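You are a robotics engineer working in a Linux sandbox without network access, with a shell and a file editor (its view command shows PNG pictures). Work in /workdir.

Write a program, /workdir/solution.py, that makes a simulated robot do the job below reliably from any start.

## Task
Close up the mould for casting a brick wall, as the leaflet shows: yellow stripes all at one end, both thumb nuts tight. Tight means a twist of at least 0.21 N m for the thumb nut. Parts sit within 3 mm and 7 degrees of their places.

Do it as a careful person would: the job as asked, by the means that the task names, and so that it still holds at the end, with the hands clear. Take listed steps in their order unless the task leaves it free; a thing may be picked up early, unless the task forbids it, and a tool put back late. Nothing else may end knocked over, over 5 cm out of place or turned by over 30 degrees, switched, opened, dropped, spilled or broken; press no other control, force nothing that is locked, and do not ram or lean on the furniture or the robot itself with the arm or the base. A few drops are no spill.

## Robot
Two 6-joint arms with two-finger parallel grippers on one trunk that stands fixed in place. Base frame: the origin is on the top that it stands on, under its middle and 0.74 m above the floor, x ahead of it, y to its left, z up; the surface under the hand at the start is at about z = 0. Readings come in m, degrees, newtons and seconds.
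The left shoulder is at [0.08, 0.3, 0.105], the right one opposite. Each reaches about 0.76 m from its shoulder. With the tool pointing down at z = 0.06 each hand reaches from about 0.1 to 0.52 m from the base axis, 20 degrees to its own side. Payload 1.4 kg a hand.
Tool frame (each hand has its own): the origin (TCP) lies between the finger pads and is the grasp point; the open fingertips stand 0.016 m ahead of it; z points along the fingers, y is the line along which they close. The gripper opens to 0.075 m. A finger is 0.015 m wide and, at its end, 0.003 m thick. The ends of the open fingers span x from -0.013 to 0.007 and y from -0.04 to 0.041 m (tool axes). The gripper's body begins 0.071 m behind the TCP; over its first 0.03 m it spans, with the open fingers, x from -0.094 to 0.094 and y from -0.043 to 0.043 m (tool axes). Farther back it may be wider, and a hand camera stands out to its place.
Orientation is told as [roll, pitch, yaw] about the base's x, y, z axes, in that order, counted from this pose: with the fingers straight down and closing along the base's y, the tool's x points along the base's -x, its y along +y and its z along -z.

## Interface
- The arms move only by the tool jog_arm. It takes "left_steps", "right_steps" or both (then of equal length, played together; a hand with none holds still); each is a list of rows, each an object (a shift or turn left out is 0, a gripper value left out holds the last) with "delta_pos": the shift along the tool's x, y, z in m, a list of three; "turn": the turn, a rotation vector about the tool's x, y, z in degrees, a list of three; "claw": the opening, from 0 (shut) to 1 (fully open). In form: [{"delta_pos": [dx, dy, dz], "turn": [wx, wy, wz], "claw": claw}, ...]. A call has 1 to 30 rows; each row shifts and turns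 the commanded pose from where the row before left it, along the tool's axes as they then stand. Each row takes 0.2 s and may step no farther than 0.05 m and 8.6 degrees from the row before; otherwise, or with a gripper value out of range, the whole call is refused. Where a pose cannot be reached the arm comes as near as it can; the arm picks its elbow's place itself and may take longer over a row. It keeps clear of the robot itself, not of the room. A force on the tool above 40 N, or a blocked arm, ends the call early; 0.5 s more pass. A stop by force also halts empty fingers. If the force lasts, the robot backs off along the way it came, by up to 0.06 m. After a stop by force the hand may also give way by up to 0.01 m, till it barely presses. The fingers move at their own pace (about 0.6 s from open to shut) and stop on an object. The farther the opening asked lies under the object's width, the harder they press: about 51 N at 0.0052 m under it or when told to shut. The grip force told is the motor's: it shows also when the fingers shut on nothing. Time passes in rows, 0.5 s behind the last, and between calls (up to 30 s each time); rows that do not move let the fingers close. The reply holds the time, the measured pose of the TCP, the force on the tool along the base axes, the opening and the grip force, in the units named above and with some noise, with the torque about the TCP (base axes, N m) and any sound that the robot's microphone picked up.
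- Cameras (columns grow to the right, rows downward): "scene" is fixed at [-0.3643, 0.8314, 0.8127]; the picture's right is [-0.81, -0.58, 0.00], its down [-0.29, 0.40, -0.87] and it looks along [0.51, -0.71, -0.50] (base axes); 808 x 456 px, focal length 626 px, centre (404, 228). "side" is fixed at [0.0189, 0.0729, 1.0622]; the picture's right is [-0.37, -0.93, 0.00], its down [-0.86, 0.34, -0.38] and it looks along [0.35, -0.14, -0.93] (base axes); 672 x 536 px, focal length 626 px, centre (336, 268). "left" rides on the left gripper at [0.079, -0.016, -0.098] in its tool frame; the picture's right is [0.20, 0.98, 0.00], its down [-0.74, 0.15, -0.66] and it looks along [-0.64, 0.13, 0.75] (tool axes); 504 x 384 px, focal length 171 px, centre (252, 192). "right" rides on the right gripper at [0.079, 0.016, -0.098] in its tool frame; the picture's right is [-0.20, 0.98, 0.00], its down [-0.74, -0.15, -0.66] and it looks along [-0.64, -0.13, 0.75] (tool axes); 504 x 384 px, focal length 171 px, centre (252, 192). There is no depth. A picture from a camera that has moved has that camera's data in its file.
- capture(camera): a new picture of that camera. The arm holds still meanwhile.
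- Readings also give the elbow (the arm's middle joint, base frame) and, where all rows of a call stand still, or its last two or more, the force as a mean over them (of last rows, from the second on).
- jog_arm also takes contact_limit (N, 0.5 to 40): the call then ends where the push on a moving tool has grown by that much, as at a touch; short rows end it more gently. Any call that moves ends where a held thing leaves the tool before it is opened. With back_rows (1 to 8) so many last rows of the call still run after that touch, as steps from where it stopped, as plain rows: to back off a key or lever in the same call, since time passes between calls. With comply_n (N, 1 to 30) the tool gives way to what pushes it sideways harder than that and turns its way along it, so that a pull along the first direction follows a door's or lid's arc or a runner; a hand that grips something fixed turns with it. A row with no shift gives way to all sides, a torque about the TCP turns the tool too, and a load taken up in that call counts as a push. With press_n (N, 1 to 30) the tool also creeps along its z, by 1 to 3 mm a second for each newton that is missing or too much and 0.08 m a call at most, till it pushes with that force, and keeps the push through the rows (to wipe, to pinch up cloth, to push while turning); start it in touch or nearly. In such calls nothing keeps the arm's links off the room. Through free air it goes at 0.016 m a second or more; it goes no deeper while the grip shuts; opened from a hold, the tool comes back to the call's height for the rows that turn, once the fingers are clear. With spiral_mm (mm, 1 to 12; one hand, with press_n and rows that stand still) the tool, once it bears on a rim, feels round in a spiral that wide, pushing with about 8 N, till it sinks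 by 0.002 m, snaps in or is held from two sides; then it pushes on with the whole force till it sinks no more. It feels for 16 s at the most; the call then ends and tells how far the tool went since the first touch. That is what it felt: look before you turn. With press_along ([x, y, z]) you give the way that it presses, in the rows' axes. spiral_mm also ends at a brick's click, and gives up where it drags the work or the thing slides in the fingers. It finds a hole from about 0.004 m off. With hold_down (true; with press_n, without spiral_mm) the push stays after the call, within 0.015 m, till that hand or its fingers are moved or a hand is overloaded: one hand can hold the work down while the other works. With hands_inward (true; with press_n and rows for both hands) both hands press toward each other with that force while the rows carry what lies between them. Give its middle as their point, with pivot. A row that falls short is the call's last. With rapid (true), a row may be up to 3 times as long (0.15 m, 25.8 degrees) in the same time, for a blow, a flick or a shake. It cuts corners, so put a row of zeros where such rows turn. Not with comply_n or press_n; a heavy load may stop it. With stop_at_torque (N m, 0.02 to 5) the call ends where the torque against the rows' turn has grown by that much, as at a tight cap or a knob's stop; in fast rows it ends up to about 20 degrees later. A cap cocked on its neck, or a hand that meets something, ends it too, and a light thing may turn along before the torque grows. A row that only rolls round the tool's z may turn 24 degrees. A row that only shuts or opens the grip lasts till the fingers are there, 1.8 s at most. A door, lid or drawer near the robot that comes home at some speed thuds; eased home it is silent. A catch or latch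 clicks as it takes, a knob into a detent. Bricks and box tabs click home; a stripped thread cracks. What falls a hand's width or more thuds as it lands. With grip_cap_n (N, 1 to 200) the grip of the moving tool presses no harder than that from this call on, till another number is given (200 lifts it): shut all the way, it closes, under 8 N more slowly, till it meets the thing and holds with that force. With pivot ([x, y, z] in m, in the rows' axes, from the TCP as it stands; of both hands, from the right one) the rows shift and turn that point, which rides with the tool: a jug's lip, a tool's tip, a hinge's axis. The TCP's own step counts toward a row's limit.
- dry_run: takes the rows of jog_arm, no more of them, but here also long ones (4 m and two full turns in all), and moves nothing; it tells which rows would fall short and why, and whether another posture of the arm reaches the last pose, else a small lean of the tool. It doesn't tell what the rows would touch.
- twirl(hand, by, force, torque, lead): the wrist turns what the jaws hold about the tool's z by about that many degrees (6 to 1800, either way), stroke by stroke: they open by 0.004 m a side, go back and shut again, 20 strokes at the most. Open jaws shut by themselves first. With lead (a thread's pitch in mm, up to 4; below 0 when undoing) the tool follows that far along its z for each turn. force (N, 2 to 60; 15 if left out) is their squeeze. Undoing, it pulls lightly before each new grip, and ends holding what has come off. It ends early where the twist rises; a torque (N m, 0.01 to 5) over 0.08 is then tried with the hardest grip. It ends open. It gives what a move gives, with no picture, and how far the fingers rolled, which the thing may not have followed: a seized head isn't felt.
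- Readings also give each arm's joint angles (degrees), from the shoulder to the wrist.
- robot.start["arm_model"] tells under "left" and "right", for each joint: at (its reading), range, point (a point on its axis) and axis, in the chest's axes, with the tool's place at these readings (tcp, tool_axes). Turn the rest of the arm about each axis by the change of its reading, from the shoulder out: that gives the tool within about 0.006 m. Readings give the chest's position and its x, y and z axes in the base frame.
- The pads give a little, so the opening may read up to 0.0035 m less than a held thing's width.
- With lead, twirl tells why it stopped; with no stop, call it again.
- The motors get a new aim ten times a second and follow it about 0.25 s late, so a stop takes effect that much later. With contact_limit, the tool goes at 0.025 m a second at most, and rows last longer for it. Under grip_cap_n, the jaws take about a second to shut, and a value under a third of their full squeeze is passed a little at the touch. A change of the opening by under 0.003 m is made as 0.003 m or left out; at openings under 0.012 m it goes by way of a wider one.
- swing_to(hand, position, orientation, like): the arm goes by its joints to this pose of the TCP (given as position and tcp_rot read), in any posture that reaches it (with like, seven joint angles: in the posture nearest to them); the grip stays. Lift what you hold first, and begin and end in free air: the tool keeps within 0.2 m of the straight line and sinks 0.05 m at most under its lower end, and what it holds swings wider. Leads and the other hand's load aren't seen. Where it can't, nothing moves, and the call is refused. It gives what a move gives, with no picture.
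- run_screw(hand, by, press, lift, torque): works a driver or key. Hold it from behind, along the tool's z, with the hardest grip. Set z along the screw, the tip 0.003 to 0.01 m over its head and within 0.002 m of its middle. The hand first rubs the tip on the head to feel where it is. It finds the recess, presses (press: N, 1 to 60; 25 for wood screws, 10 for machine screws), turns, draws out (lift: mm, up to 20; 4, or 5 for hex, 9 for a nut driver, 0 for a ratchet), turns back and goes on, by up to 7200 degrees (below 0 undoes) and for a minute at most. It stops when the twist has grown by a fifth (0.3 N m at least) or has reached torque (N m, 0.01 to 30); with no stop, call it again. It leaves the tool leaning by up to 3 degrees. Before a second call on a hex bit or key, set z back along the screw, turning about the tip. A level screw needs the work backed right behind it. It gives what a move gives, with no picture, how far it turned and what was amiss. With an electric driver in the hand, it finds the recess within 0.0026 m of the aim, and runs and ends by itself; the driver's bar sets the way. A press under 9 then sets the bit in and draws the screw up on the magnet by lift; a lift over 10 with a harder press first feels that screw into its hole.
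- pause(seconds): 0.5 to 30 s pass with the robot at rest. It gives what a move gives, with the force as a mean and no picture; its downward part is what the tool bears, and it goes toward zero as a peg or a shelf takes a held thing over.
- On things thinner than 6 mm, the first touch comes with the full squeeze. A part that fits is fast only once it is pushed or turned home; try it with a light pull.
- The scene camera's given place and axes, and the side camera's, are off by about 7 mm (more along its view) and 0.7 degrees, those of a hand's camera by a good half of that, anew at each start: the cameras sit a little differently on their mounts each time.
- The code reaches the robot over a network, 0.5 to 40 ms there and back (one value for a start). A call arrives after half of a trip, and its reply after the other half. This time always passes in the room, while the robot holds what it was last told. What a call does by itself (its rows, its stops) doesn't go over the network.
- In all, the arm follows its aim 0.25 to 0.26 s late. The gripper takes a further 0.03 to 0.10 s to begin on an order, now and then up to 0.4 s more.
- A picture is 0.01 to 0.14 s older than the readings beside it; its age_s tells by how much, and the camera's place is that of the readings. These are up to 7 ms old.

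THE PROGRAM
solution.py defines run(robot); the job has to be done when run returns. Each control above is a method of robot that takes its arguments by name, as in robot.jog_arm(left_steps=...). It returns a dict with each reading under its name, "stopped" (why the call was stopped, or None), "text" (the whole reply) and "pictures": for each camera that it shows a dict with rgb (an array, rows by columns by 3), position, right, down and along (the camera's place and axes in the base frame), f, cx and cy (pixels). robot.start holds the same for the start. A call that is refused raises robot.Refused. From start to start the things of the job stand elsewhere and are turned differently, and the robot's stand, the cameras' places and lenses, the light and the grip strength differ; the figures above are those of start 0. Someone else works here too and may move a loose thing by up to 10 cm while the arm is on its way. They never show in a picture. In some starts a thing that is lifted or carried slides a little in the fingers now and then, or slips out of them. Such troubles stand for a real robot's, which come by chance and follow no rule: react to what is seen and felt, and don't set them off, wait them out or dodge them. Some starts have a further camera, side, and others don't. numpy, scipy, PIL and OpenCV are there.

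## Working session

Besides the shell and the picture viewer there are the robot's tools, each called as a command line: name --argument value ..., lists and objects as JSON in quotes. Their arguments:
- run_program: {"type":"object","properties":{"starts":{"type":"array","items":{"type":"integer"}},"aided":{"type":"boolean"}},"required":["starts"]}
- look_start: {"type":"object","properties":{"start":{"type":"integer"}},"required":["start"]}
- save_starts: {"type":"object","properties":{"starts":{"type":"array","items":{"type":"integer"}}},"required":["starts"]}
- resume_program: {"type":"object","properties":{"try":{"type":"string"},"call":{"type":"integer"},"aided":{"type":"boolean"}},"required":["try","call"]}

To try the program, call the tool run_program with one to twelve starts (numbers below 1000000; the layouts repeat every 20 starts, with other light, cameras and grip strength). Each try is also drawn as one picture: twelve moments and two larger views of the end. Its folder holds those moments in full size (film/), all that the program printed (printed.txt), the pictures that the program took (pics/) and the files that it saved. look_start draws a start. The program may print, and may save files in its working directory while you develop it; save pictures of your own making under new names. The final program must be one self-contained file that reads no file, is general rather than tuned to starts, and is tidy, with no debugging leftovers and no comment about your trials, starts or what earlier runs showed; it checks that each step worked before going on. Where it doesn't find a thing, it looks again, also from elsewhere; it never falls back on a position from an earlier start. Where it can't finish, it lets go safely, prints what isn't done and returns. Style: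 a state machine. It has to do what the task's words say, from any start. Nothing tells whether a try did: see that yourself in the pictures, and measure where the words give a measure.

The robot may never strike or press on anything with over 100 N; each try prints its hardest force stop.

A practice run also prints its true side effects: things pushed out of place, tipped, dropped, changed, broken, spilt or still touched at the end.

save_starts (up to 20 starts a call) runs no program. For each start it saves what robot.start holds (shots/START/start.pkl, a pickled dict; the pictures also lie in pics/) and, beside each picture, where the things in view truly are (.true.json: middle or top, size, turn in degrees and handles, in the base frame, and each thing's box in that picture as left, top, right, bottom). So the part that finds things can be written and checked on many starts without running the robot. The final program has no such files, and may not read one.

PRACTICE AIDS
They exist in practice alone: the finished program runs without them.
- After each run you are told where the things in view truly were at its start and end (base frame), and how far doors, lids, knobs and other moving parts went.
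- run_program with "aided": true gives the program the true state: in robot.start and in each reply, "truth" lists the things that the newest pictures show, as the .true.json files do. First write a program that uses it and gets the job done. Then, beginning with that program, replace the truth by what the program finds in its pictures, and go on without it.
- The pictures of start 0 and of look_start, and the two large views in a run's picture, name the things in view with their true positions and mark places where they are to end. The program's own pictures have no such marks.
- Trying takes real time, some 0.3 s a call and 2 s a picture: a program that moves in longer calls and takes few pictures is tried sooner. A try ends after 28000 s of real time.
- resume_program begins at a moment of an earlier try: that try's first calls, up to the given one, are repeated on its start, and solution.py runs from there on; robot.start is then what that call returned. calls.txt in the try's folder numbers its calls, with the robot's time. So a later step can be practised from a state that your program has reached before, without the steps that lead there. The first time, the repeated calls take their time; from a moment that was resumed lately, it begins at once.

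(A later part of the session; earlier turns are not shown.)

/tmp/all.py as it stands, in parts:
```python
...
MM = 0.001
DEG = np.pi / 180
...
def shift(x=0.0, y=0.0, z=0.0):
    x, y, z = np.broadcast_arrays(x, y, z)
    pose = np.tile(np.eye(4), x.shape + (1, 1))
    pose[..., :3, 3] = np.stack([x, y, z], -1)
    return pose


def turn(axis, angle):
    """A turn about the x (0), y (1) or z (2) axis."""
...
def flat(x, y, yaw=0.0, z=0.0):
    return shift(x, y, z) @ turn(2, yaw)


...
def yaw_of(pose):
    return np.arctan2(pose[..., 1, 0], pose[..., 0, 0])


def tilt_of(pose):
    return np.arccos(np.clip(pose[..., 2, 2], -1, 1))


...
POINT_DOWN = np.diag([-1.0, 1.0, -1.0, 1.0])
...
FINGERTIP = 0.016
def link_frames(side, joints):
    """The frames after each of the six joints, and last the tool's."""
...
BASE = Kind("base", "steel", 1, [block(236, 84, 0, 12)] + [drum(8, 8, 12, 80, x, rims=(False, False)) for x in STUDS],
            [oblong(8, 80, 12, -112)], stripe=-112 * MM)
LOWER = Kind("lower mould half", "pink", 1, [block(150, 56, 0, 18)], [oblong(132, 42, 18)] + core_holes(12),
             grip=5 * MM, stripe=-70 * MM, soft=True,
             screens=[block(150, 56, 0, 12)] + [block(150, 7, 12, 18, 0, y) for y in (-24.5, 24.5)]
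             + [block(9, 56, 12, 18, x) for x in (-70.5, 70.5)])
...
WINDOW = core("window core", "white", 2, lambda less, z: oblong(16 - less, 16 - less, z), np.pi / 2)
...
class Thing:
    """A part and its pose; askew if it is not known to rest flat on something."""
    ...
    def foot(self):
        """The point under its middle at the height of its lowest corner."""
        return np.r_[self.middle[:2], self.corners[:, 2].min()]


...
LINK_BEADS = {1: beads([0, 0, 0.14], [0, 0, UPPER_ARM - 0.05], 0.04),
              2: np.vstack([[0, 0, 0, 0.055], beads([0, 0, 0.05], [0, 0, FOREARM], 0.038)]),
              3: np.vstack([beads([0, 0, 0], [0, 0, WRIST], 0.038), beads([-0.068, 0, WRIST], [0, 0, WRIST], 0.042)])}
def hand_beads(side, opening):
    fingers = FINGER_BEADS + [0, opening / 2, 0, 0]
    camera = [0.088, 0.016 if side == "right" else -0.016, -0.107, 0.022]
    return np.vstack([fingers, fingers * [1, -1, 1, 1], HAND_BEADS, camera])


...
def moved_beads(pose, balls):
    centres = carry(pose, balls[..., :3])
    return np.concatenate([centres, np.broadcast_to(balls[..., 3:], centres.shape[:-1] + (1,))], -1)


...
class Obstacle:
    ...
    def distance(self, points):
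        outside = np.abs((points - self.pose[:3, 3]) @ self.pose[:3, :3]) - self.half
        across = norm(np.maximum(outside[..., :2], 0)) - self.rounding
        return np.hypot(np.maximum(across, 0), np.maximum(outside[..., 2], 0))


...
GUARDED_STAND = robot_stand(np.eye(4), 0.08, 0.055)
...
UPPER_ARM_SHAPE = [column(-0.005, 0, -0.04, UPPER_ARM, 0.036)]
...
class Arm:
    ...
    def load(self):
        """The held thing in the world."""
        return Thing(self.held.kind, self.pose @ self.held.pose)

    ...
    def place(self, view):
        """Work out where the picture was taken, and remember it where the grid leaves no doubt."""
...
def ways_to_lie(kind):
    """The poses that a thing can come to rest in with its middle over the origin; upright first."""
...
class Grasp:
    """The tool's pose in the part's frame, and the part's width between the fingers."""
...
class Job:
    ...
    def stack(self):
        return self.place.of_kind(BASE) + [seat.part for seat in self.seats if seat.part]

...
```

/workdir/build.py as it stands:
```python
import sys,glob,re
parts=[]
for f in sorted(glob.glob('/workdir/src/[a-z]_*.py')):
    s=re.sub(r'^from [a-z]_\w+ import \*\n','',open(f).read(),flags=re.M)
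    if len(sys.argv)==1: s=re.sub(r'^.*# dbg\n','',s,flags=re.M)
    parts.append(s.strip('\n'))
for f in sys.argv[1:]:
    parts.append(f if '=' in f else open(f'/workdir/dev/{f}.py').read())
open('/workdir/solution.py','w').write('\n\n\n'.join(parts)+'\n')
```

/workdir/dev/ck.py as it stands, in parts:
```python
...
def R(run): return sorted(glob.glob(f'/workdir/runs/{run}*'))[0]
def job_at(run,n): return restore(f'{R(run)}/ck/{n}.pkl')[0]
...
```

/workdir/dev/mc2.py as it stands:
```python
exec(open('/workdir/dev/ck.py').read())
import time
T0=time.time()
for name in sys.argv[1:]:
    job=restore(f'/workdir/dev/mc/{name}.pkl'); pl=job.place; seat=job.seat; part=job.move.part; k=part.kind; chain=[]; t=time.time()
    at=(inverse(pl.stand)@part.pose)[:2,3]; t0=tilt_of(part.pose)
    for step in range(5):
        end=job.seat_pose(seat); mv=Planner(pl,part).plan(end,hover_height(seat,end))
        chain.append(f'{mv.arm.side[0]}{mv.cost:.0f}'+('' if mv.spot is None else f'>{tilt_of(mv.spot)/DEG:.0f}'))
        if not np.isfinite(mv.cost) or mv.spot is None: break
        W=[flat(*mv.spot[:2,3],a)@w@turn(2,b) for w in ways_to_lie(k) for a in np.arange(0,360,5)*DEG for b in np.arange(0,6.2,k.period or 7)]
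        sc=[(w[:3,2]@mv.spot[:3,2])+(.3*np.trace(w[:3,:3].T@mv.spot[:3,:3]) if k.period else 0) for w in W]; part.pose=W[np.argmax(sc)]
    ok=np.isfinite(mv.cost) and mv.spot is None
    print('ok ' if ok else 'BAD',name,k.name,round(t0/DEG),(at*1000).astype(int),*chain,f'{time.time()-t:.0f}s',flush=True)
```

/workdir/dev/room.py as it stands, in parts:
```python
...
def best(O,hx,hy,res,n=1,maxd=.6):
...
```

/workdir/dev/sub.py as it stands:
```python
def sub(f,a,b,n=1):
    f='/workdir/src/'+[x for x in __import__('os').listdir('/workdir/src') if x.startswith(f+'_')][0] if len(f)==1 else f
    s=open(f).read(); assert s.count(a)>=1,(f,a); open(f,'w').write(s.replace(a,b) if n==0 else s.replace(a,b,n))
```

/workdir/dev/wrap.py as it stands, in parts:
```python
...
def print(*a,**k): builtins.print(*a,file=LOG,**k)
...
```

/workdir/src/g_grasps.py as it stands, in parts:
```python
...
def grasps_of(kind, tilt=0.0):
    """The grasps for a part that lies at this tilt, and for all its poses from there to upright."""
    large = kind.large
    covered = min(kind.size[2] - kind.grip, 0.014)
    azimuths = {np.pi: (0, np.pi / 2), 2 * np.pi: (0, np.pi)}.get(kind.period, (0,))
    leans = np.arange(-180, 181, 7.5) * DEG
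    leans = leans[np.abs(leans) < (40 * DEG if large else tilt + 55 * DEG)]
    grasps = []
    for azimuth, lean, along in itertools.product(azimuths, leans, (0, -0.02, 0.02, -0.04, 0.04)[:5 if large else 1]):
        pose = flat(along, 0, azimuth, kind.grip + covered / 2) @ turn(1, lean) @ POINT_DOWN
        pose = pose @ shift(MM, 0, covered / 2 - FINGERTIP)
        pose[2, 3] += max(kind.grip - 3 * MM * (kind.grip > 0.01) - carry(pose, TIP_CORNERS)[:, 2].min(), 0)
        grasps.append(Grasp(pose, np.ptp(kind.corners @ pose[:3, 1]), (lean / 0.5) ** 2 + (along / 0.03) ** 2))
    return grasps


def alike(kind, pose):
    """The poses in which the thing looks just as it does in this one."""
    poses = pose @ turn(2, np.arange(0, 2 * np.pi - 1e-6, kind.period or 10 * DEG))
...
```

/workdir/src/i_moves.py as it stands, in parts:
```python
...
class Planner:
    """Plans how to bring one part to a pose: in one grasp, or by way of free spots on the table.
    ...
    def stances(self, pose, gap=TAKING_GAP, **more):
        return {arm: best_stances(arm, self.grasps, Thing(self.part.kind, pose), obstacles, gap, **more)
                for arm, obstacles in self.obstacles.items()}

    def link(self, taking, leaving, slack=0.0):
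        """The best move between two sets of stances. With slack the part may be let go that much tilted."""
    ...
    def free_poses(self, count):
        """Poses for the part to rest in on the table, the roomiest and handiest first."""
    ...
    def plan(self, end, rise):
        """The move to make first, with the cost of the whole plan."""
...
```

View /workdir/v/a.png

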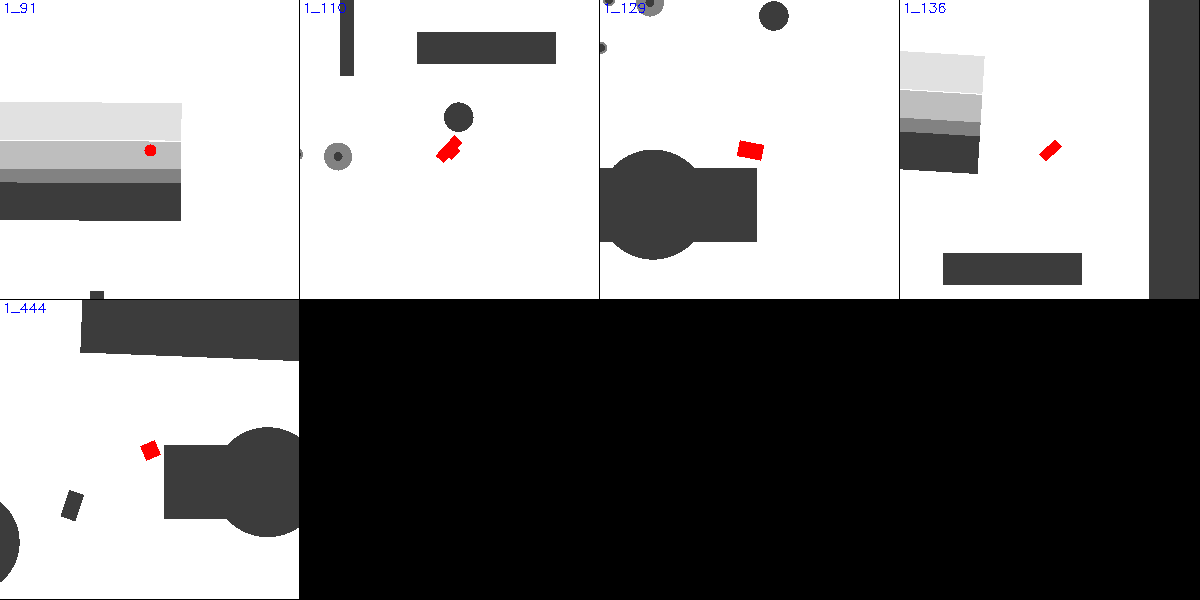

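```bash
cd /workdir && export OMP_NUM_THREADS=1 OPENBLAS_NUM_THREADS=1 && cat > /tmp/e.py <<'E'
exec(open('/workdir/dev/sub.py').read())
sub('g','''(lean / 0.5) ** 2 + (along / 0.03) ** 2))
''','''(lean / 0.5) ** 2 + (along / 0.03) ** 2))
    if abs(np.cos(tilt)) < 0.2:
        for spin, side in itertools.product(np.arange(0, kind.period + 1e-3, 7.5 * DEG), (-np.pi / 2, np.pi / 2)):
            by_the_ends = shift(*kind.middle) @ turn(2, spin) @ turn(0, side) @ POINT_DOWN
            grasps.append(Grasp(by_the_ends @ shift(MM, 0, 6 * MM - FINGERTIP), kind.size[2], 12.0))
''')
E
python3 /tmp/e.py; python3 dev/mc2.py 1_110 1_129 1_136 1_1; cat >> dev/wrap.py <<'E'
TOPPLE=None
_plan=Job.plan
def plan_(self):
    todo=self.__dict__.setdefault('todo',dict(TOPPLE(self)) if TOPPLE else {})
    for part in sorted(self.loose,key=lambda p:-tilt_of(p.pose)):
        if todo.get(part.kind.name) and part.kind in [s.kind for s in self.next_seats]:
            k=part.kind; todo[k.name]-=1; way=ways_to_lie(k)[1 if part.pose[2,2]>.9 else 2]
            pose=part.pose; part.pose=turn(0,np.pi); P=Planner(self.place,part); part.pose=pose
            taking=P.stances(part.pose); best=None
            for pose in P.free_poses(25):
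                mv=P.link(taking,P.stances(flat(*pose[:2,3],RNG.uniform(0,7))@way),31*DEG)
                if best is None or mv.cost<best.cost: best=mv
            if np.isfinite(best.cost):
                best.spot=best.leaving@inverse(best.grasp.pose); best.spot[2,3]-=Thing(k,best.spot).foot[2]
                print('TOPPLE',k.name,round(best.cost),round(tilt_of(best.spot)/DEG)); self.move,self.arm=best,best.arm; self.seat.tries=0
                return self.approach
    return _plan(self)
plan_.__name__='plan'; Job.plan=plan_
E
grep -h 'plan$' -A1 runs/029_start132/log.txt | grep -B1 'inf' | head -4;  grep -h -A75 'INJECT window core 0.65' runs/029_start132/log.txt | grep '==\|confirm\|Trouble' | cut -c1-110 | tail -7
```

```text
ok  1_110 thumb nut 90 [ 262 -414] r19>90 l4 6s
ok  1_129 window core 90 [ 116 -385] r26>90 l10>7 r0 3s
ok  1_136 collar 90 [ 493 -479] r18>90 r3 7s
ok  1_1 vent core 90 [ 421 -224] r20>97 r10>15 r0 11s
[193 256s] plan
== window core right inf lean 82 
--
[214 303s] plan
== window core right inf lean 82 
== window core right inf lean 82 
== window core right 0.3 lean 0 
== window core right inf lean 82 
== door core left 6.7 lean 30 relay
== window core right inf lean 82 
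== door core left 2.1 lean 0 
```

```bash
cd /workdir && export OMP_NUM_THREADS=1 OPENBLAS_NUM_THREADS=1 && awk '/INJECT window core 0.65/{w=1} w' runs/029_start132/log.txt | grep '==\|confirm\|Trouble' | cut -c1-110 | sed -n 16,24p; cat > dev/t3.py <<'E'
exec(open('/workdir/dev/ck.py').read())
job=job_at('029_start132',193); pl=job.place
print([(t.kind.name,t.middle*1000) for t in pl.things if t.kind in (BASE,LOWER,WINDOW)],yaw_of(job.stack[0].pose)/DEG)
print=__import__('builtins').print
job.plan(); print(job.move.spot)
E
python3 dev/t3.py; grep -o 'start [0-9]*' /dev/null; python3 - <<'E'
import pickle,glob
T=pickle.load(open('/workdir/runs/029_start132/truths.pkl','rb'))
print([t for t in T[-1][1] if 'window' in t['name']])
E
```

```text
  confirm 309 window core [ -44.2 -193.0   32.4] 0.57 0.59 -> 0.84 0.85 True 90 T[ 0.2 -1.0  0.6] 90
== window core left 12.1 lean 38 relay
== window core left 1.7 lean 0 
Trouble: the window core did not go in.
Trouble: the window core did not go in.
== window core left 1.7 lean 0 
== upper mould half left 0.4 lean 8 
== clamp plate right 0.1 lean 8 
== collar right 0.3 lean 8 
[('base', array([ -72.31, -240.76,   39.99])), ('window core', array([  41.14, -205.32,   12.50])), ('lower mould half', array([ -72.37, -240.43,   17.99])), ('window core', array([ -43.60, -192.76,   32.88]))] -106.29269522431233
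== window core left 16.3 lean 52 relay
[[ 0.71 -0.67 -0.19  0.02]
 [ 0.65  0.74 -0.17 -0.31]
 [ 0.26  0.00  0.97  0.00]
 [ 0.00  0.00  0.00  1.00]]
[{'name': 'window core', 'centre': [0.162, -0.075, 0.026], 'yaw': -108.0, 'tilt': 0, 'foot_top_z': [0.014, 0.039]}, {'name': 'window core', 'centre': [0.181, -0.022, 0.026], 'yaw': -19.0, 'tilt': 0, 'foot_top_z': [0.014, 0.039]}]
```

```bash
cd /workdir && python3 build.py wrap 'TOPPLE=lambda j: [{"window core":1,"collar":1,"air riser":1},{"vent core":1,"thumb nut":2,"pouring cup":1},{"door core":1,"thumb nut":1,"air riser":2},{"window core":1,"vent core":1,"pouring cup":1}][NUM%4]' && python3 -c "import ast;ast.parse(open('solution.py').read())" && rm -rf dev/src_030 && cp -r src dev/src_030; cat dev/lg.sh dev/st.py
```

```text
#!/bin/bash
# usage: lg.sh run [grep pattern]
for d in /workdir/runs/$1*; do echo "## $(basename $d)"; grep -v '^\[[0-9]* [0-9]*s\]\|^    \|^  File' $d/log.txt | sed 's/  */ /g; s/\[ /[/g; s/\b0\.0\b/0/g' | grep -E "${2:-.}" | cut -c1-${W:-170}; done
import re,glob,sys,numpy as np
np.set_printoptions(suppress=True,precision=1,linewidth=200)
V=lambda s:[np.array(x.split(),float) for x in re.findall(r'\[([-\d. ]+)\]',s)]
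rows={}
for d in sorted(sum((glob.glob(f'/workdir/runs/{r}*') for r in sys.argv[1:]),[])):
    kind=None
    for l in open(d+'/log.txt'):
        if l.startswith('=='): kind=re.match(r'== (.*?) (left|right)',l)[1]
        w=l.split()
        if len(w)>3 and w[1] in('sight','approach','grip','released','nut'):
            f=float(w[3] if w[1] in('sight','nut') else w[2]); rows.setdefault((w[1],kind),[]).append(f)
            if w[1] in('sight','nut'): rows.setdefault(('stack',kind),[]).append(float(w[2]))
            v=V(l); T=re.search(r'T\[([-\d. ]+)\] (\d+)',l)
            if w[1]=='sight' and (np.abs(v[1][:3]).max()>2.5 or np.abs(v[1][3:]).max()>2 or f<.45): print(d[-3:],kind,re.sub(r'\s+',' ',l)[:150])
for k in sorted(rows): r=np.sort(rows[k]); print(k[0][:5],k[1][:6],len(r),' '.join('%.2f'%x for x in (r[0],r[min(1,len(r)-1)],np.median(r))),end=' | ')
```

run_program --starts '[153,140,142,155]' --aided true

```text
start 153: the program ran to its end; ended at 1738 s after 951 calls; force stops 0; side effects: none; picture: runs/030_start153/film.png
truly, at the start (base frame, m): mould clamp base middle [0.227, -0.233, 0.04], turned -92.0 degrees; lower mould half middle [0.208, 0.039, 0.009], turned -39.0 degrees; window core middle [0.331, 0.103, 0.013], turned 179.0 degrees; door core middle [0.036, -0.105, 0.013], turned -108.0 degrees; window core middle [0.012, -0.176, 0.013], turned 165.0 degrees; round vent core middle [0.398, -0.234, 0.013], turned -95.0 degrees; upper mould half middle [0.364, -0.019, 0.008], turned -79.0 degrees; plywood clamp plate middle [0.33, -0.225, 0.015], turned -90.0 degrees; pressure collar middle [0.097, -0.43, 0.005], turned 143.0 degrees; pressure collar middle [0.372, -0.407, 0.005], turned -53.0 degrees; pouring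 cup middle [0.18, -0.399, 0.018], turned 39.0 degrees; air riser middle [0.266, -0.541, 0.019], turned -43.0 degrees; air riser middle [0.39, -0.281, 0.019], turned -138.0 degrees; thumb nut middle [0.255, -0.41, 0.008], turned 116.0 degrees; thumb nut middle [0.152, -0.494, 0.008], turned 133.0 degrees; water butt middle [0.375, 0.366, 0.015], turned -90.0 degrees
truly, at the end (base frame, m): mould clamp base middle [0.225, -0.24, 0.04], turned -95.0 degrees; lower mould half middle [0.225, -0.241, 0.018], turned -95.0 degrees; window core middle [0.226, -0.261, 0.026], turned 175.0 degrees; round vent core middle [0.226, -0.284, 0.026], turned -174.0 degrees; upper mould half middle [0.225, -0.241, 0.035], turned -95.0 degrees; plywood clamp plate middle [0.224, -0.24, 0.048], turned -95.0 degrees; pressure collar middle [0.233, -0.146, 0.058], turned 100.0 degrees; pressure collar middle [0.216, -0.335, 0.058], turned -13.0 degrees; pouring cup middle [0.229, -0.182, 0.061], turned -6.0 degrees; air riser middle [0.205, -0.298, 0.062], turned 32.0 degrees; air riser middle [0.233, -0.301, 0.062], turned 157.0 degrees; thumb nut middle [0.233, -0.145, 0.07], turned 179.0 degrees; thumb nut middle [0.216, -0.336, 0.07], turned 105.0 degrees; grooved timber post middle [0.21, 0.273, 0.041], turned -90.0 degrees; grooved timber post middle [0.16, 0.273, 0.041], turned -90.0 degrees; grooved timber post middle [0.21, 0.225, 0.041], turned -90.0 degrees

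start 140: the program ran to its end; ended at 1253 s after 794 calls; force stops 0; side effects: none; picture: runs/030_start140/film.png
truly, at the start (base frame, m): mould clamp base middle [0.221, -0.166, 0.04], turned -172.0 degrees; lower mould half middle [0.247, 0.151, 0.009], turned -120.0 degrees; window core middle [0.396, 0.139, 0.013], turned -176.0 degrees; door core middle [0.264, -0.048, 0.013], turned -133.0 degrees; window core middle [0.365, 0.082, 0.013], turned -101.0 degrees; round vent core middle [0.547, 0.179, 0.013], turned 13.0 degrees; upper mould half middle [0.455, 0.105, 0.008], turned -90.0 degrees; plywood clamp plate middle [0.43, -0.122, 0.015], turned -89.0 degrees; pressure collar middle [0.263, -0.349, 0.005], turned -142.0 degrees; pressure collar middle [0.539, -0.392, 0.005], turned 144.0 degrees; pouring cup middle [0.152, -0.409, 0.018], turned -14.0 degrees; air riser middle [0.37, -0.181, 0.019], turned 123.0 degrees; air riser middle [0.391, -0.333, 0.019], turned 36.0 degrees; thumb nut middle [0.315, -0.379, 0.008], turned -31.0 degrees; thumb nut middle [0.318, -0.433, 0.008], turned -73.0 degrees; slate roof middle [0.43, 0.335, 0.026], turned -90.0 degrees
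truly, at the end (base frame, m): mould clamp base middle [0.219, -0.164, 0.04], turned -173.0 degrees; lower mould half middle [0.219, -0.164, 0.018], turned -173.0 degrees; window core middle [0.256, -0.164, 0.026], turned 7.0 degrees; door core middle [0.227, -0.16, 0.026], turned -174.0 degrees; round vent core middle [0.177, -0.175, 0.026], turned -63.0 degrees; upper mould half middle [0.22, -0.163, 0.035], turned -173.0 degrees; plywood clamp plate middle [0.22, -0.163, 0.048], turned -173.0 degrees; pressure collar middle [0.314, -0.153, 0.058], turned 93.0 degrees; pressure collar middle [0.124, -0.175, 0.058], turned -174.0 degrees; pouring cup middle [0.278, -0.157, 0.061], turned 105.0 degrees; air riser middle [0.159, -0.156, 0.062], turned 157.0 degrees; air riser middle [0.162, -0.185, 0.062], turned -130.0 degrees; thumb nut middle [0.315, -0.153, 0.07], turned -47.0 degrees; thumb nut middle [0.124, -0.175, 0.07], turned 155.0 degrees; grooved timber post middle [0.26, 0.373, 0.041], turned -90.0 degrees; grooved timber post middle [0.26, 0.325, 0.041], turned -90.0 degrees

start 142: the program ran to its end; ended at 1532 s after 884 calls; force stops 0; side effects: none; picture: runs/030_start142/film.png
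truly, at the start (base frame, m): mould clamp base middle [0.231, -0.497, 0.04], turned 180.0 degrees; lower mould half middle [0.302, -0.369, 0.009], turned -179.0 degrees; window core middle [0.312, -0.312, 0.013], turned 130.0 degrees; door core middle [0.264, -0.291, 0.013], turned 134.0 degrees; window core middle [0.344, -0.111, 0.013], turned -40.0 degrees; round vent core middle [0.426, -0.258, 0.013], turned 43.0 degrees; upper mould half middle [0.438, -0.155, 0.008], turned -77.0 degrees; plywood clamp plate middle [0.43, -0.425, 0.015], turned -90.0 degrees; pressure collar middle [0.501, -0.388, 0.005], turned 127.0 degrees; pressure collar middle [0.51, -0.586, 0.005], turned -90.0 degrees; pouring cup middle [0.453, -0.682, 0.018], turned -33.0 degrees; air riser middle [0.1, -0.586, 0.019], turned -176.0 degrees; air riser middle [0.065, -0.556, 0.019], turned -179.0 degrees; thumb nut middle [0.287, -0.673, 0.008], turned -55.0 degrees; thumb nut middle [0.377, -0.703, 0.008], turned 78.0 degrees; brick chimney middle [0.475, 0.272, 0.021], turned -90.0 degrees
truly, at the end (base frame, m): mould clamp base middle [0.23, -0.497, 0.04], turned 180.0 degrees; lower mould half middle [0.23, -0.497, 0.018], turned 180.0 degrees; window core middle [0.266, -0.501, 0.026], turned 0.0 degrees; door core middle [0.238, -0.494, 0.026], turned 179.0 degrees; window core middle [0.21, -0.5, 0.026], turned 0.0 degrees; round vent core middle [0.187, -0.502, 0.026], turned -10.0 degrees; upper mould half middle [0.231, -0.497, 0.035], turned 179.0 degrees; plywood clamp plate middle [0.231, -0.497, 0.048], turned 180.0 degrees; pressure collar middle [0.326, -0.498, 0.058], turned 159.0 degrees; pressure collar middle [0.134, -0.497, 0.058], turned -104.0 degrees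; pouring cup middle [0.289, -0.498, 0.061], turned -20.0 degrees; air riser middle [0.171, -0.511, 0.062], turned -134.0 degrees; air riser middle [0.171, -0.483, 0.062], turned -88.0 degrees; thumb nut middle [0.134, -0.496, 0.07], turned 86.0 degrees; thumb nut middle [0.326, -0.497, 0.07], turned 116.0 degrees; window panel middle [0.353, 0.427, 0.035], turned -90.0 degrees

start 155: the program ran to its end; ended at 1466 s after 863 calls; force stops 0; side effects: none; picture: runs/030_start155/film.png
truly, at the start (base frame, m): mould clamp base middle [0.164, -0.13, 0.04], turned -2.0 degrees; lower mould half middle [0.216, 0.019, 0.009], turned -167.0 degrees; window core middle [0.32, -0.15, 0.013], turned -10.0 degrees; door core middle [0.286, -0.217, 0.013], turned 8.0 degrees; window core middle [0.144, -0.334, 0.013], turned 96.0 degrees; round vent core middle [0.269, 0.116, 0.013], turned -128.0 degrees; upper mould half middle [0.384, -0.016, 0.008], turned -99.0 degrees; plywood clamp plate middle [0.38, -0.225, 0.015], turned -90.0 degrees; pressure collar middle [0.477, -0.447, 0.005], turned -12.0 degrees; pressure collar middle [0.303, -0.502, 0.005], turned 167.0 degrees; pouring cup middle [0.262, -0.296, 0.018], turned 81.0 degrees; air riser middle [0.216, -0.247, 0.019], turned 77.0 degrees; air riser middle [0.264, -0.255, 0.019], turned 89.0 degrees; thumb nut middle [0.301, -0.417, 0.008], turned -120.0 degrees; thumb nut middle [0.249, -0.42, 0.008], turned -5.0 degrees; slate roof middle [0.38, 0.235, 0.026], turned -90.0 degrees
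truly, at the end (base frame, m): mould clamp base middle [0.164, -0.131, 0.04], turned -2.0 degrees; lower mould half middle [0.164, -0.131, 0.018], turned -2.0 degrees; window core middle [0.185, -0.128, 0.026], turned -2.0 degrees; door core middle [0.156, -0.134, 0.026], turned -2.0 degrees; window core middle [0.129, -0.126, 0.026], turned -92.0 degrees; round vent core middle [0.208, -0.126, 0.026], turned -19.0 degrees; upper mould half middle [0.165, -0.131, 0.035], turned -2.0 degrees; plywood clamp plate middle [0.164, -0.13, 0.048], turned -2.0 degrees; pressure collar middle [0.26, -0.133, 0.058], turned 123.0 degrees; pressure collar middle [0.069, -0.128, 0.058], turned -152.0 degrees; pouring cup middle [0.106, -0.129, 0.061], turned 81.0 degrees; air riser middle [0.224, -0.146, 0.062], turned 112.0 degrees; air riser middle [0.224, -0.118, 0.062], turned 126.0 degrees; thumb nut middle [0.068, -0.128, 0.07], turned -91.0 degrees; thumb nut middle [0.26, -0.134, 0.07], turned 24.0 degrees; grooved timber post middle [0.21, 0.273, 0.041], turned -90.0 degrees
```

```bash
cd /workdir && W=110 bash dev/lg.sh 030 'Trouble|reach|gone|END|relay|Error|TOPPLE|slid|lost|Not done|stop.*force|spiral|closed up|confirm.* (True|False 9|False 1)'
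```

```text
## 030_start140
TOPPLE window core 6 75
 confirm 139 window core [-152.1 -256.3 8.0] 0.70 0.64 -> 0.70 0.64 False 90 T[-0.9 -0.7 0] 90
== window core left 7.8 lean 45 relay
 spiral [-0.2 -1.4 0.4 -0.2 0.8 -0] [0 0.7 4.9]
 spiral [0.1 0.7 0.3 -2.0 1.3 -0.2] [1.2 0.4 5.6]
TOPPLE collar 4 75
 confirm 366 collar [-45.7 -112.9 11.0] 0.87 0.99 -> 0.87 0.99 False 90 T[0.7 -0.1 -1.0] 90
TOPPLE air riser 4 82
 confirm 711 air riser [-115.6 -170.9 6.0] 0.65 0.80 -> 0.65 0.80 False 90 T[0.6 -0.1 0] 90
Trouble: the air riser may not sit in its place.
The mould is closed up and both thumb nuts are tight.
END 794 calls 1252.8 s; real 1723 MB 409 cpu 170
## 030_start142
TOPPLE door core 4 82
 confirm 135 door core [-211.0 -562.5 8.0] 0.64 0.95 -> 0.64 0.95 False 90 T[-1.0 0.5 0] 90
 spiral [-0.5 0.6 -0.3 -0 -0 0] [0.5 -0.4 4.3]
 spiral [-0.7 -0.5 -0.2 0.5 0.5 0.2] [1.1 -0.2 5.0]
== door core right 23.3 lean 90 relay
 gone air riser 0.22 139 T[-0.2 -0.8 0] 0
Trouble: the air riser is not where it was.
== door core right 24.1 lean 90 relay
 confirm 248 door core [78.3 -93.3 8.0] 0.79 0.96 -> 0.79 0.96 False 90 T[-0.3 -0.7 0] 90
== door core right 20.5 lean 75 relay
 confirm 280 door core [7.2 -41.5 8.0] 0.80 0.97 -> 0.80 0.97 False 90 T[0.8 -0.5 0] 90
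== door core right 9.5 lean 45 relay
 spiral [-0.2 0 0.1 0.6 1.6 0.1] [0.2 -0.9 5.2]
Trouble: the collar may not sit in its place.
TOPPLE thumb nut 5 82
 confirm 470 thumb nut [-78.4 9.8 13.6] 0.70 0.87 -> 0.82 0.97 True 90 T[0.4 0.2 0.4] 90
 spiral [-0.5 -2.0 7.7 1.5 -1.2 -0] [0.1 -0.7 5.1]
Trouble: the thumb nut is not tight yet.
TOPPLE air riser 4 82
 confirm 799 air riser [52.3 -40.8 6.0] 0.73 0.93 -> 0.73 0.93 False 90 T[-0.3 -0.2 -0] 90
== air riser right 7.8 lean 45 relay
The mould is closed up and both thumb nuts are tight.
END 884 calls 1531.7 s; real 1985 MB 410 cpu 217
## 030_start153
 [reach] 43 arm can: row 6 (row 6: the arm would meet the robot's body; short by 0.033 m and 5.0 degrees) [78 
 [text] 43 right hand out of reach, approached as far as the arm can: row 6 (row 6: the arm would meet the rob
 [reach] 45 arm can: row 2 (row 2: the arm would meet the robot's body; short by 0.015 m and 6.0 degrees) [70 
 [reach] 65 rm can: row 14 (row 14: the arm would meet the robot's body; short by 0.011 m and 7.0 degrees) [51
 [text] 65 left hand out of reach, approached as far as the arm can: row 14 (row 14: the arm would meet the ro
 [reach] 66 rm can: row 1 (row 1: the arm would meet the robot's body; short by 0.008 m and 2.0 degrees) [53 4
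TOPPLE vent core 6 75
 confirm 135 vent core [-14.9 -150.9 6.5] 0.72 0.76 -> 0.72 0.76 False 90 T[-0.1 -0.1 0.5] 90
Trouble: the window core is not where it was.
 [reach] 162 arm can: row 7 (row 7: the arm would meet the robot's body; short by 0.002 m and 4.0 degrees) [42
 spiral [0.4 1.0 -0.1 0.1 0.5 -0.2] [0.9 0.2 4.7]
== vent core right 10.4 lean 60 relay
 spiral [0.5 0.3 -0.5 0.2 0.2 -0] [0.9 -0.1 4.7]
 spiral [0.1 -0.3 -0.1 0.7 0.7 0.1] [0.9 -0 4.4]
TOPPLE thumb nut 5 75
 confirm 394 thumb nut [22.6 -111.5 13.5] 0.73 0.78 -> 0.83 0.87 True 90 T[0.4 -0.5 0.5] 90
TOPPLE thumb nut 22 165
 confirm 428 thumb nut [95.8 -137.8 7.5] 0.88 0.99 -> 0.88 0.99 False 180 T[-6.8 16.8 42.5] 165
== thumb nut left 37.2 lean 150 relay
 confirm 480 thumb nut [220.6 -138.7 14.7] 0.83 0.81 -> 0.83 0.81 False 90 T[0.4 -0.3 -0.7] 90
 [reach] 500 arm can: row 3 (row 3: the arm would meet the robot's body; short by 0 m and 0 degrees) [74 74 74
 spiral [5.3 -14.1 9.7 7.6 8.1 -0] [-2.7 -1.9 4.6]
 502 lost 0.44 341.0682681629449 T[3.6 -0.8 0] 0
Trouble: the mould is not where it was.
 confirm 541 thumb nut [121.2 -549.8 14.7] 0.85 0.85 -> 0.85 0.85 False 90 T[0.8 -0.2 -0.7] 90
 spiral [1.4 -0.9 10.1 2.0 2.3 0] [-0.9 -1.2 3.6]
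 spiral [3.8 -6.7 9.5 0.9 2.2 -0] [-1.4 -0.9 4.0]
Trouble: the thumb nut may not sit in its place.
TOPPLE pouring cup 1 68
 spiral [-5.9 0.3 5.5 1.2 2.5 -0] [0.1 -0.9 6.0]
Trouble: the pouring cup may not sit in its place.
 confirm 917 pouring cup [96.8 -259.2 70.6] 0.31 0.45 -> 0.89 1.10 True 1 T[0.2 0.2 0.4] 0
 spiral [1.6 -0.5 0.5 0.1 -0.3 0] [-0.1 0.1 5.3]
The mould is closed up and both thumb nuts are tight.
END 951 calls 1738.2 s; real 2533 MB 417 cpu 305
## 030_start155
 confirm /79 window core [87.0 -183.6 8.0] 0.32 0.43 -> 0.32 0.43 False 90 T[48.0 -51.4 5.0] 0
TOPPLE vent core 4 82
 confirm 134 vent core [46.3 -116.3 6.5] 0.66 0.85 -> 0.66 0.85 False 90 T[-1.3 0.3 0.5] 90
== vent core right 11.4 lean 52 relay
 spiral [-0.5 0.1 -0.2 -0.4 1.2 0.1] [-0 -0.8 3.8]
 spiral [-1.6 0.6 0.1 0.8 4.3 -0.2] [0.1 -0.2 5.0]
 slid 0.61 0.91 [0.5 -0 0.3]
 slid 0.91 0.92 [-0 -0 -0.1]
 spiral [0.6 -0.3 -1.2 -0.3 0.2 -0] [-0.1 0.1 5.9]
Trouble: the thumb nut slipped out of the right hand.
 confirm 366 thumb nut [88.5 -516.1 7.5] 0.90 0.88 -> 0.90 0.88 False 180 T[0.5 -0.9 0.5] 180
== thumb nut right 31.3 lean 135 relay
 confirm 398 thumb nut [29.5 -82.5 13.5] 0.75 0.76 -> 0.84 0.84 True 90 T[0.5 -0.5 0.5] 90
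TOPPLE pouring cup 1 68
 spiral [-2.5 0.4 -0.6 4.0 4.3 -0] [1.0 -1.7 5.8]
The mould is closed up and both thumb nuts are tight.
END 863 calls 1466.1 s; real 1989 MB 434 cpu 191
```

```bash
cd /workdir && f=runs/030_start153/log.txt; awk '/confirm 480/{w=1} w{print} /502 lost/{exit}' $f | sed 's/  */ /g; s/\[ /[/g; s/\b0\.0\b/0/g' | cut -c1-150 | grep -v '^\[[0-9]* [0-9]*s\] \(cho\|pla\|app\|gri\|lif\|car\)'; echo; awk '/confirm 541/{w=1} w{print} /nut may not sit/{if(w)exit}' $f | sed 's/  */ /g; s/\[ /[/g; s/\b0\.0\b/0/g' | cut -c1-150 | grep -v '^\[[0-9]* [0-9]*s\] \(cho\|pla\|app\|gri\|lif\|car\)' | tail -32; grep -m2 'reach\]' $f | cut -c1-330
```

```text
 confirm 480 thumb nut [220.6 -138.7 14.7] 0.83 0.81 -> 0.83 0.81 False 90 T[0.4 -0.3 -0.7] 90
 searched [100.1 -262.8 340.1 -22.8] []
== thumb nut right 3.2 lean 45 
 489 approach 0.76 0.87 [-1.6 -2.6 -0] T[1.1 2.1 -0.7] 90
 at grasp [-0.5 0.6 1.5 0.1 -0.3 0.3] [-1.0 -1.0 -0.6]
 492 grip 0.68 w27.0 [1.1 0.6 0] [-7.6 0.6 15.7]
[495 955s] align
 496 sight 0.94 0.89 [0 -0.6] [0.4 -0.3 0.3 0 0 -0] [0.4 -0.1 27.8 0.7 -0.5 -0] T[-0.2 0.4 -3.2] 2
 498 sight 0.94 0.84 [0 0.2] [0.4 -0.3 0.2 0 0 -0] [0.2 0 20.7 -0.5 0.2 -0] T[0.5 0.1 -3.2] 1
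[498 957s] engage
 first [-0.5 0.5 19.0 0.3 1.0 -0] [-11.3 -10.9 13.7]
 [reach] 500 arm can: row 3 (row 3: the arm would meet the robot's body; short by 0 m and 0 degrees) [74 74 74] [50 50 50]
 spiral [5.3 -14.1 9.7 7.6 8.1 -0] [-2.7 -1.9 4.6]
[500 967s] sink
 down [1.7 5.2 7.4 1.1 0.1 0] [-16.6 -16.6 18.9]
 502 lost 0.44 341.0682681629449 T[3.6 -0.8 0] 0

 confirm 541 thumb nut [121.2 -549.8 14.7] 0.85 0.85 -> 0.85 0.85 False 90 T[0.8 -0.2 -0.7] 90
 searched [1.0 -650.0 241.0 -429.4] []
== thumb nut right 4.2 lean 45 
 550 approach 0.74 0.81 [-1.9 1.6 -0] T[2.6 -0.9 -0.7] 90
 at grasp [-0.4 1.0 -1.6 -0.5 0.3 0.3] [0.5 -0.5 0.4]
 553 grip 0.71 w27.0 [0 1.2 0] [-7.8 -0.2 18.9]
[555 1088s] align
 556 sight 0.94 0.84 [0 -0.2] [0.4 0.2 0.2 -0 0.1 0] [1.6 0.9 27.7 0.6 -0.4 0] T[-0.1 0.2 -2.1] 1
 558 sight 0.93 0.85 [-0 -0] [0.6 0.2 0.3 -0 0.1 0] [-1.1 -0.4 21.8 0.1 -0 -0] T[-0.1 0.4 -3.3] 2
 560 sight 0.94 0.82 [0 0] [0.6 0.2 0.2 -0 0.1 0] [0.1 0.3 19.7 -0 0.2 0] T[0.3 0.6 -3.1] 2
[560 1090s] engage
 first [-0.9 0.6 19.0 0.3 1.1 0] [-7.6 -6.7 10.7]
 [stop] 562 jog_arm stopped in row 3 (right hand): it sank and bears again, or is held from two sides; the commanded pose is now the measured one
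 spiral [1.4 -0.9 10.1 2.0 2.3 0] [-0.9 -1.2 3.6]
[562 1095s] sink
 down [0.1 -0 9.5 0.4 0.6 0] [-16.3 -14.1 16.0]
 spiral [3.8 -6.7 9.5 0.9 2.2 -0] [-1.4 -0.9 4.0]
 down [0.7 -1.4 7.5 0.1 0.5 -0] [-17.8 -13.9 19.6]
 down [0.7 -1.4 7.6 0.1 0.5 0] [-16.8 -13.6 18.7]
 567 sight 0.94 0.82 [-0.6 -1.7] [0.8 0.3 0.4 -0 0.1 0] [0.5 0.3 10.2 0.3 0.4 0] T[0.4 -0.3 -2.7] 1
[567 1102s] release
 571 released 0.85 [-0.2 0.3 7.0 0 0 -0] T[0.2 -1.1 0.5] 0
Trouble: the thumb nut may not sit in its place.
   [reach] 43 arm can: row 6 (row 6: the arm would meet the robot's body; short by 0.033 m and 5.0 degrees) [78 76 74 72 70 69 67 65 65] [86 86 86 87 87 87 88 88 88]
   [reach] 45 arm can: row 2 (row 2: the arm would meet the robot's body; short by 0.015 m and 6.0 degrees) [70 71 71 71 72 72 72 72 72 72 72 71 71 71 70 70 70 70] [ 87  87  88  88  88  88  89  89  90  91  94  96  99 101 104 106 108 109]
```

```bash
cd /workdir && for f in runs/030*/log.txt; do awk -v f=${f:14:3} '/^== /{k=$2" "$3" "$(NF-1)" "$NF} /^  (first|down)/{p=$0} /sight/{s=$0} /^  spiral/{sub(/.*T/,"T",s); print f,k,"|",p,"|",$0,s}' $f; done | sed 's/  */ /g; s/\[ /[/g; s/\b0\.0\b/0/g; s/ lean//' | grep -v 'nut 45' | cut -c1-175; grep -B12 'may not sit' runs/030_start140/log.txt runs/030_start142/log.txt | grep -v 's\] ' | sed 's/.*log.txt.//; s/  */ /g; s/\[ /[/g; s/\b0\.0\b/0/g' | cut -c1-130
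```

```text
140 window core 0 | first [-0.5 -0.2 6.3 -0 0.2 0.1] [1.5 2.4 10.7] | spiral [-0.2 -1.4 0.4 -0.2 0.8 -0] [0 0.7 4.9] T[-0.4 -0.8 -0] 1
140 window core 0 | first [1.1 0.6 6.5 -0 0 0] [2.3 0.2 12.3] | spiral [0.1 0.7 0.3 -2.0 1.3 -0.2] [1.2 0.4 5.6] T[-0.4 -0.7 -0.4] 0
142 vent core 0 | first [0.1 0.7 5.6 -0 -0 0] [1.2 -1.4 8.1] | spiral [-0.5 0.6 -0.3 -0 -0 0] [0.5 -0.4 4.3] T[-1.1 0.7 0.2] 0
142 window core 0 | first [-0.3 0.2 6.1 0.3 0.4 0.1] [1.8 0 8.4] | spiral [-0.7 -0.5 -0.2 0.5 0.5 0.2] [1.1 -0.2 5.0] T[-0.4 0.2 0.3] 0
142 door core 0 | first [-0.1 -1.2 5.9 0.2 0.3 0.4] [1.2 -4.0 12.6] | spiral [-0.2 0 0.1 0.6 1.6 0.1] [0.2 -0.9 5.2] T[-0.2 0.1 0.6] 0
142 thumb nut 0 | first [-0.1 0.6 16.1 0.1 -0 0] [0.4 -1.4 15.4] | spiral [-0.5 -2.0 7.7 1.5 -1.2 -0] [0.1 -0.7 5.1] T[0.4 -0.2 0.5] 3
153 window core 0 | first [-0.1 0.6 6.1 -0.3 -0.1 -0.1] [1.7 0.3 10.9] | spiral [0.4 1.0 -0.1 0.1 0.5 -0.2] [0.9 0.2 4.7] T[-1.3 0.2 0.9] 0
153 vent core 0 | first [0.3 -0.1 5.6 0 0.1 -0] [1.1 0.5 7.7] | spiral [0.5 0.3 -0.5 0.2 0.2 -0] [0.9 -0.1 4.7] T[-0.1 0.1 0.7] 0
153 door core 0 | first [0.2 -0.5 5.6 -0.1 -0 0] [3.6 0.3 15.2] | spiral [0.1 -0.3 -0.1 0.7 0.7 0.1] [0.9 -0 4.4] T[-0.7 0.2 0.3] 0
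153 pouring cup 22 | down [-5.0 0.2 6.1 0.3 1.7 0] [-0.5 -2.1 6.7] | spiral [-5.9 0.3 5.5 1.2 2.5 -0] [0.1 -0.9 6.0] T[-0.6 1.1 2.3] 2
153 pouring cup 8 | first [-0.5 -0.4 8.8 0 -0.1 0] [-0.7 0.7 16.1] | spiral [1.6 -0.5 0.5 0.1 -0.3 0] [-0.1 0.1 5.3] T[0.8 0.7 -1.1] 1
155 door core 0 | first [-0.3 0.4 5.8 0.2 -0.1 0.1] [1.3 -0.7 12.6] | spiral [-0.5 0.1 -0.2 -0.4 1.2 0.1] [-0 -0.8 3.8] T[-0.2 0.2 -0.2] 0
155 clamp plate 0 | down [-0.5 0.7 11.6 0.4 0.1 0.2] [2.9 -0.9 22.1] | spiral [-1.6 0.6 0.1 0.8 4.3 -0.2] [0.1 -0.2 5.0] T[0.1 -0.1 0.7] 0
155 collar right 0 | down [0.1 -1.0 2.2 0.4 0.2 0] [1.9 1.2 22.3] | spiral [0.6 -0.3 -1.2 -0.3 0.2 -0] [-0.1 0.1 5.9] T[0.2 -0.3 0] 0
155 pouring cup 22 | down [-2.5 1.2 6.7 0.7 0.8 -0] [5.5 -4.6 14.5] | spiral [-2.5 0.4 -0.6 4.0 4.3 -0] [1.0 -1.7 5.8] T[-0.3 0.2 2.3] 3
 748 sight 0.88 0.95 [0.2 -0.3] [-0 -0.4 -0.2 0 0.2 -0] [0.8 -0.4 20.6 -0.3 0.2 0] T[0.2 -1.1 1.0] 0
 750 sight 0.88 0.93 [0 -0] [0.1 -0.7 -0.2 0 0.1 -0] [-1.5 -0.2 11.7 -0.2 0.1 0] T[-0.2 -0.3 0.9] 0
 752 sight 0.88 0.94 [0 -0] [-0.1 -0.5 -0.2 0 0.1 -0] [-0.7 -0.7 12.1 -0.1 0.3 -0] T[0.7 -0.7 0.5] 0
 first [0.8 -0.1 7.5 -0.2 -0.6 0] [0.7 -0.3 0.5]
 down [0.4 -0 4.4 -0.4 -0.6 0] [1.1 1.3 1.6]
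 down [0.3 0 1.9 -0.4 -0.6 -0] [0.9 0.2 0.4]
 down [0.3 0 1.9 -0.4 -0.6 -0] [0.3 0.6 0.4]
 757 sight 0.91 0.90 [0 0] [0.1 -0.6 -0.2 0 0 -0] [0.3 -0.1 2.1 -0.4 -0.7 0] T[0.3 -0.9 0.4] 1
 761 released 0.75 [0.1 0.1 0 -0 -0 -0] T[0.4 -0.9 -0.4] 0
Trouble: the air riser may not sit in its place.
--
 399 sight 0.86 0.61 [0.1 0.1] [-0.1 0 0.1 -0 0.1 0] [-0.3 0.2 30.1 0 0.1 -0] T[0.2 -0.2 -0] 0
 first [-0.1 -0.7 22.4 0 0.1 0] [-0.7 -0.1 1.8]
 down [0 -0.7 16.6 0 0.1 -0] [0.7 0.1 1.1]
 down [-0.1 -0.9 11.3 -0 0.2 -0] [0.3 1.4 0.2]
 down [0.2 -0.9 5.6 -0.1 0.2 0] [0.4 0.3 0.3]
 down [0.6 -0.9 2.0 -0.1 0.1 0] [0.5 1.4 7.0]
 down [0.4 -1.3 1.8 -0.1 0.2 0] [0.6 -0.2 9.8]
 406 sight 0.80 0.62 [-0 -0.4] [0 0.1 0.1 -0 0 -0] [0.4 -0.3 2.7 -0 0.3 -0] T[-0.1 -0 0.3] 1
 410 released 0.63 [0.7 -0.3 -0 -0 0 -0] T[0.3 -1.0 0] 0
Trouble: the collar may not sit in its place.
```

```bash
cd /workdir && export OMP_NUM_THREADS=1 OPENBLAS_NUM_THREADS=1 && ls runs/030_start153/ck | sort -n | head -4 | tr '\n' ' '; cat > dev/t3.py <<'E'
exec(open('/workdir/dev/ck.py').read())
def who(side,told,width=.015):
    fr=link_frames(side,told); hb=hand_beads(side,width); out=[]
    lb=np.vstack([moved_beads(fr[k],b) for k,b in LINK_BEADS.items()])
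    for name,b,obs in (('up',moved_beads(inverse(fr[1])@fr[-1],hb),UPPER_ARM_SHAPE),('stand',moved_beads(fr[-1],hb),GUARDED_STAND),('links',lb,GUARDED_STAND[:2])):
        d=np.array([(o.distance(b[:,:3])-b[:,3]) for o in obs]); i,k=np.unravel_index(d.argmin(),d.shape)
        out.append(f'{name} {d.min()*1000:.0f} o{i} b{k}/{len(b)} z{b[k,2]:.2f}')
    return (told/DEG).round().astype(int),*out
d=R('030_start153'); n=sorted(int(f[:-4]) for f in os.listdir(d+'/ck'))[1]
job=job_at('030_start153',n)
for v in job.place.views:
    c=int(os.path.basename(v.path)[:-4])
    if c in range(40,48) or c in range(62,70): print(c,v.arm.side,*who(v.arm.side,v.told))
E
python3 dev/t3.py; grep 'reach\]' runs/030_start153/log.txt | sed -n 3,5p | cut -c1-400
```

```text
0.pkl 76.pkl 89.pkl 92.pkl 41 right [-10  16  72  84  81  -1] up 96 o0 b122/123 z0.22 stand 198 o5 b122/123 z0.28 links 252 o1 b0/17 z0.24
44 right [126 -11  96  70  87  -9] up 100 o0 b122/123 z0.14 stand 42 o1 b101/123 z0.30 links 46 o1 b15/17 z0.40
46 right [126 -11  95  70  87 -10] up 102 o0 b122/123 z0.14 stand 42 o1 b101/123 z0.30 links 47 o1 b15/17 z0.40
62 left [-78   3  96  85  76  60] up 151 o0 b122/123 z0.19 stand 40 o1 b98/123 z0.23 links 40 o1 b16/17 z0.32
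64 left [-127  -57  147   50   65 -112] up 65 o0 b109/123 z-0.04 stand 50 o3 b108/123 z0.18 links 105 o1 b14/17 z0.30
67 left [-133  -18  108   56   62  -35] up 157 o0 b122/123 z0.06 stand 24 o1 b108/123 z0.32 links 77 o1 b15/17 z0.38
   [reach] 65 rm can: row 14 (row 14: the arm would meet the robot's body; short by 0.011 m and 7.0 degrees) [51 51 51 52 52 53 53 54 54 55 55 55 56 56 57 57 57 58 59 61 62 64 66 68 69 71 73 74 75] [65 65 64 64 64 63 63 63 63 62 62 62 62 61 61 61 61 60 60 59 58 57 56 55 54 53 53 52 52]
   [reach] 66 rm can: row 1 (row 1: the arm would meet the robot's body; short by 0.008 m and 2.0 degrees) [53 46 38 30 22 13  6  3] [64 68 74 79 85 90 93 95]
   [reach] 162 arm can: row 7 (row 7: the arm would meet the robot's body; short by 0.002 m and 4.0 degrees) [42 46 51 56 60 65 70 73 75] [78 78 78 78 78 78 78 78 78]
```

```bash
cd /workdir && export OMP_NUM_THREADS=1 OPENBLAS_NUM_THREADS=1 && grep -h 'robot.s body' runs/0[23]*/log.txt | grep reach | wc -l; python3 - <<'E'
import cv2,numpy as np
a=cv2.imread('/workdir/start0/pics/000_scene.png'); print(a.shape)
b=cv2.imread('/workdir/runs/030_start153/im/44.png')[...,::-1]
a=cv2.resize(a,(int(a.shape[1]*384/a.shape[0]),384))
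cv2.imwrite('/workdir/v/a.png',np.hstack([a,b]))
E
```

```text
22
(456, 808, 3)
```

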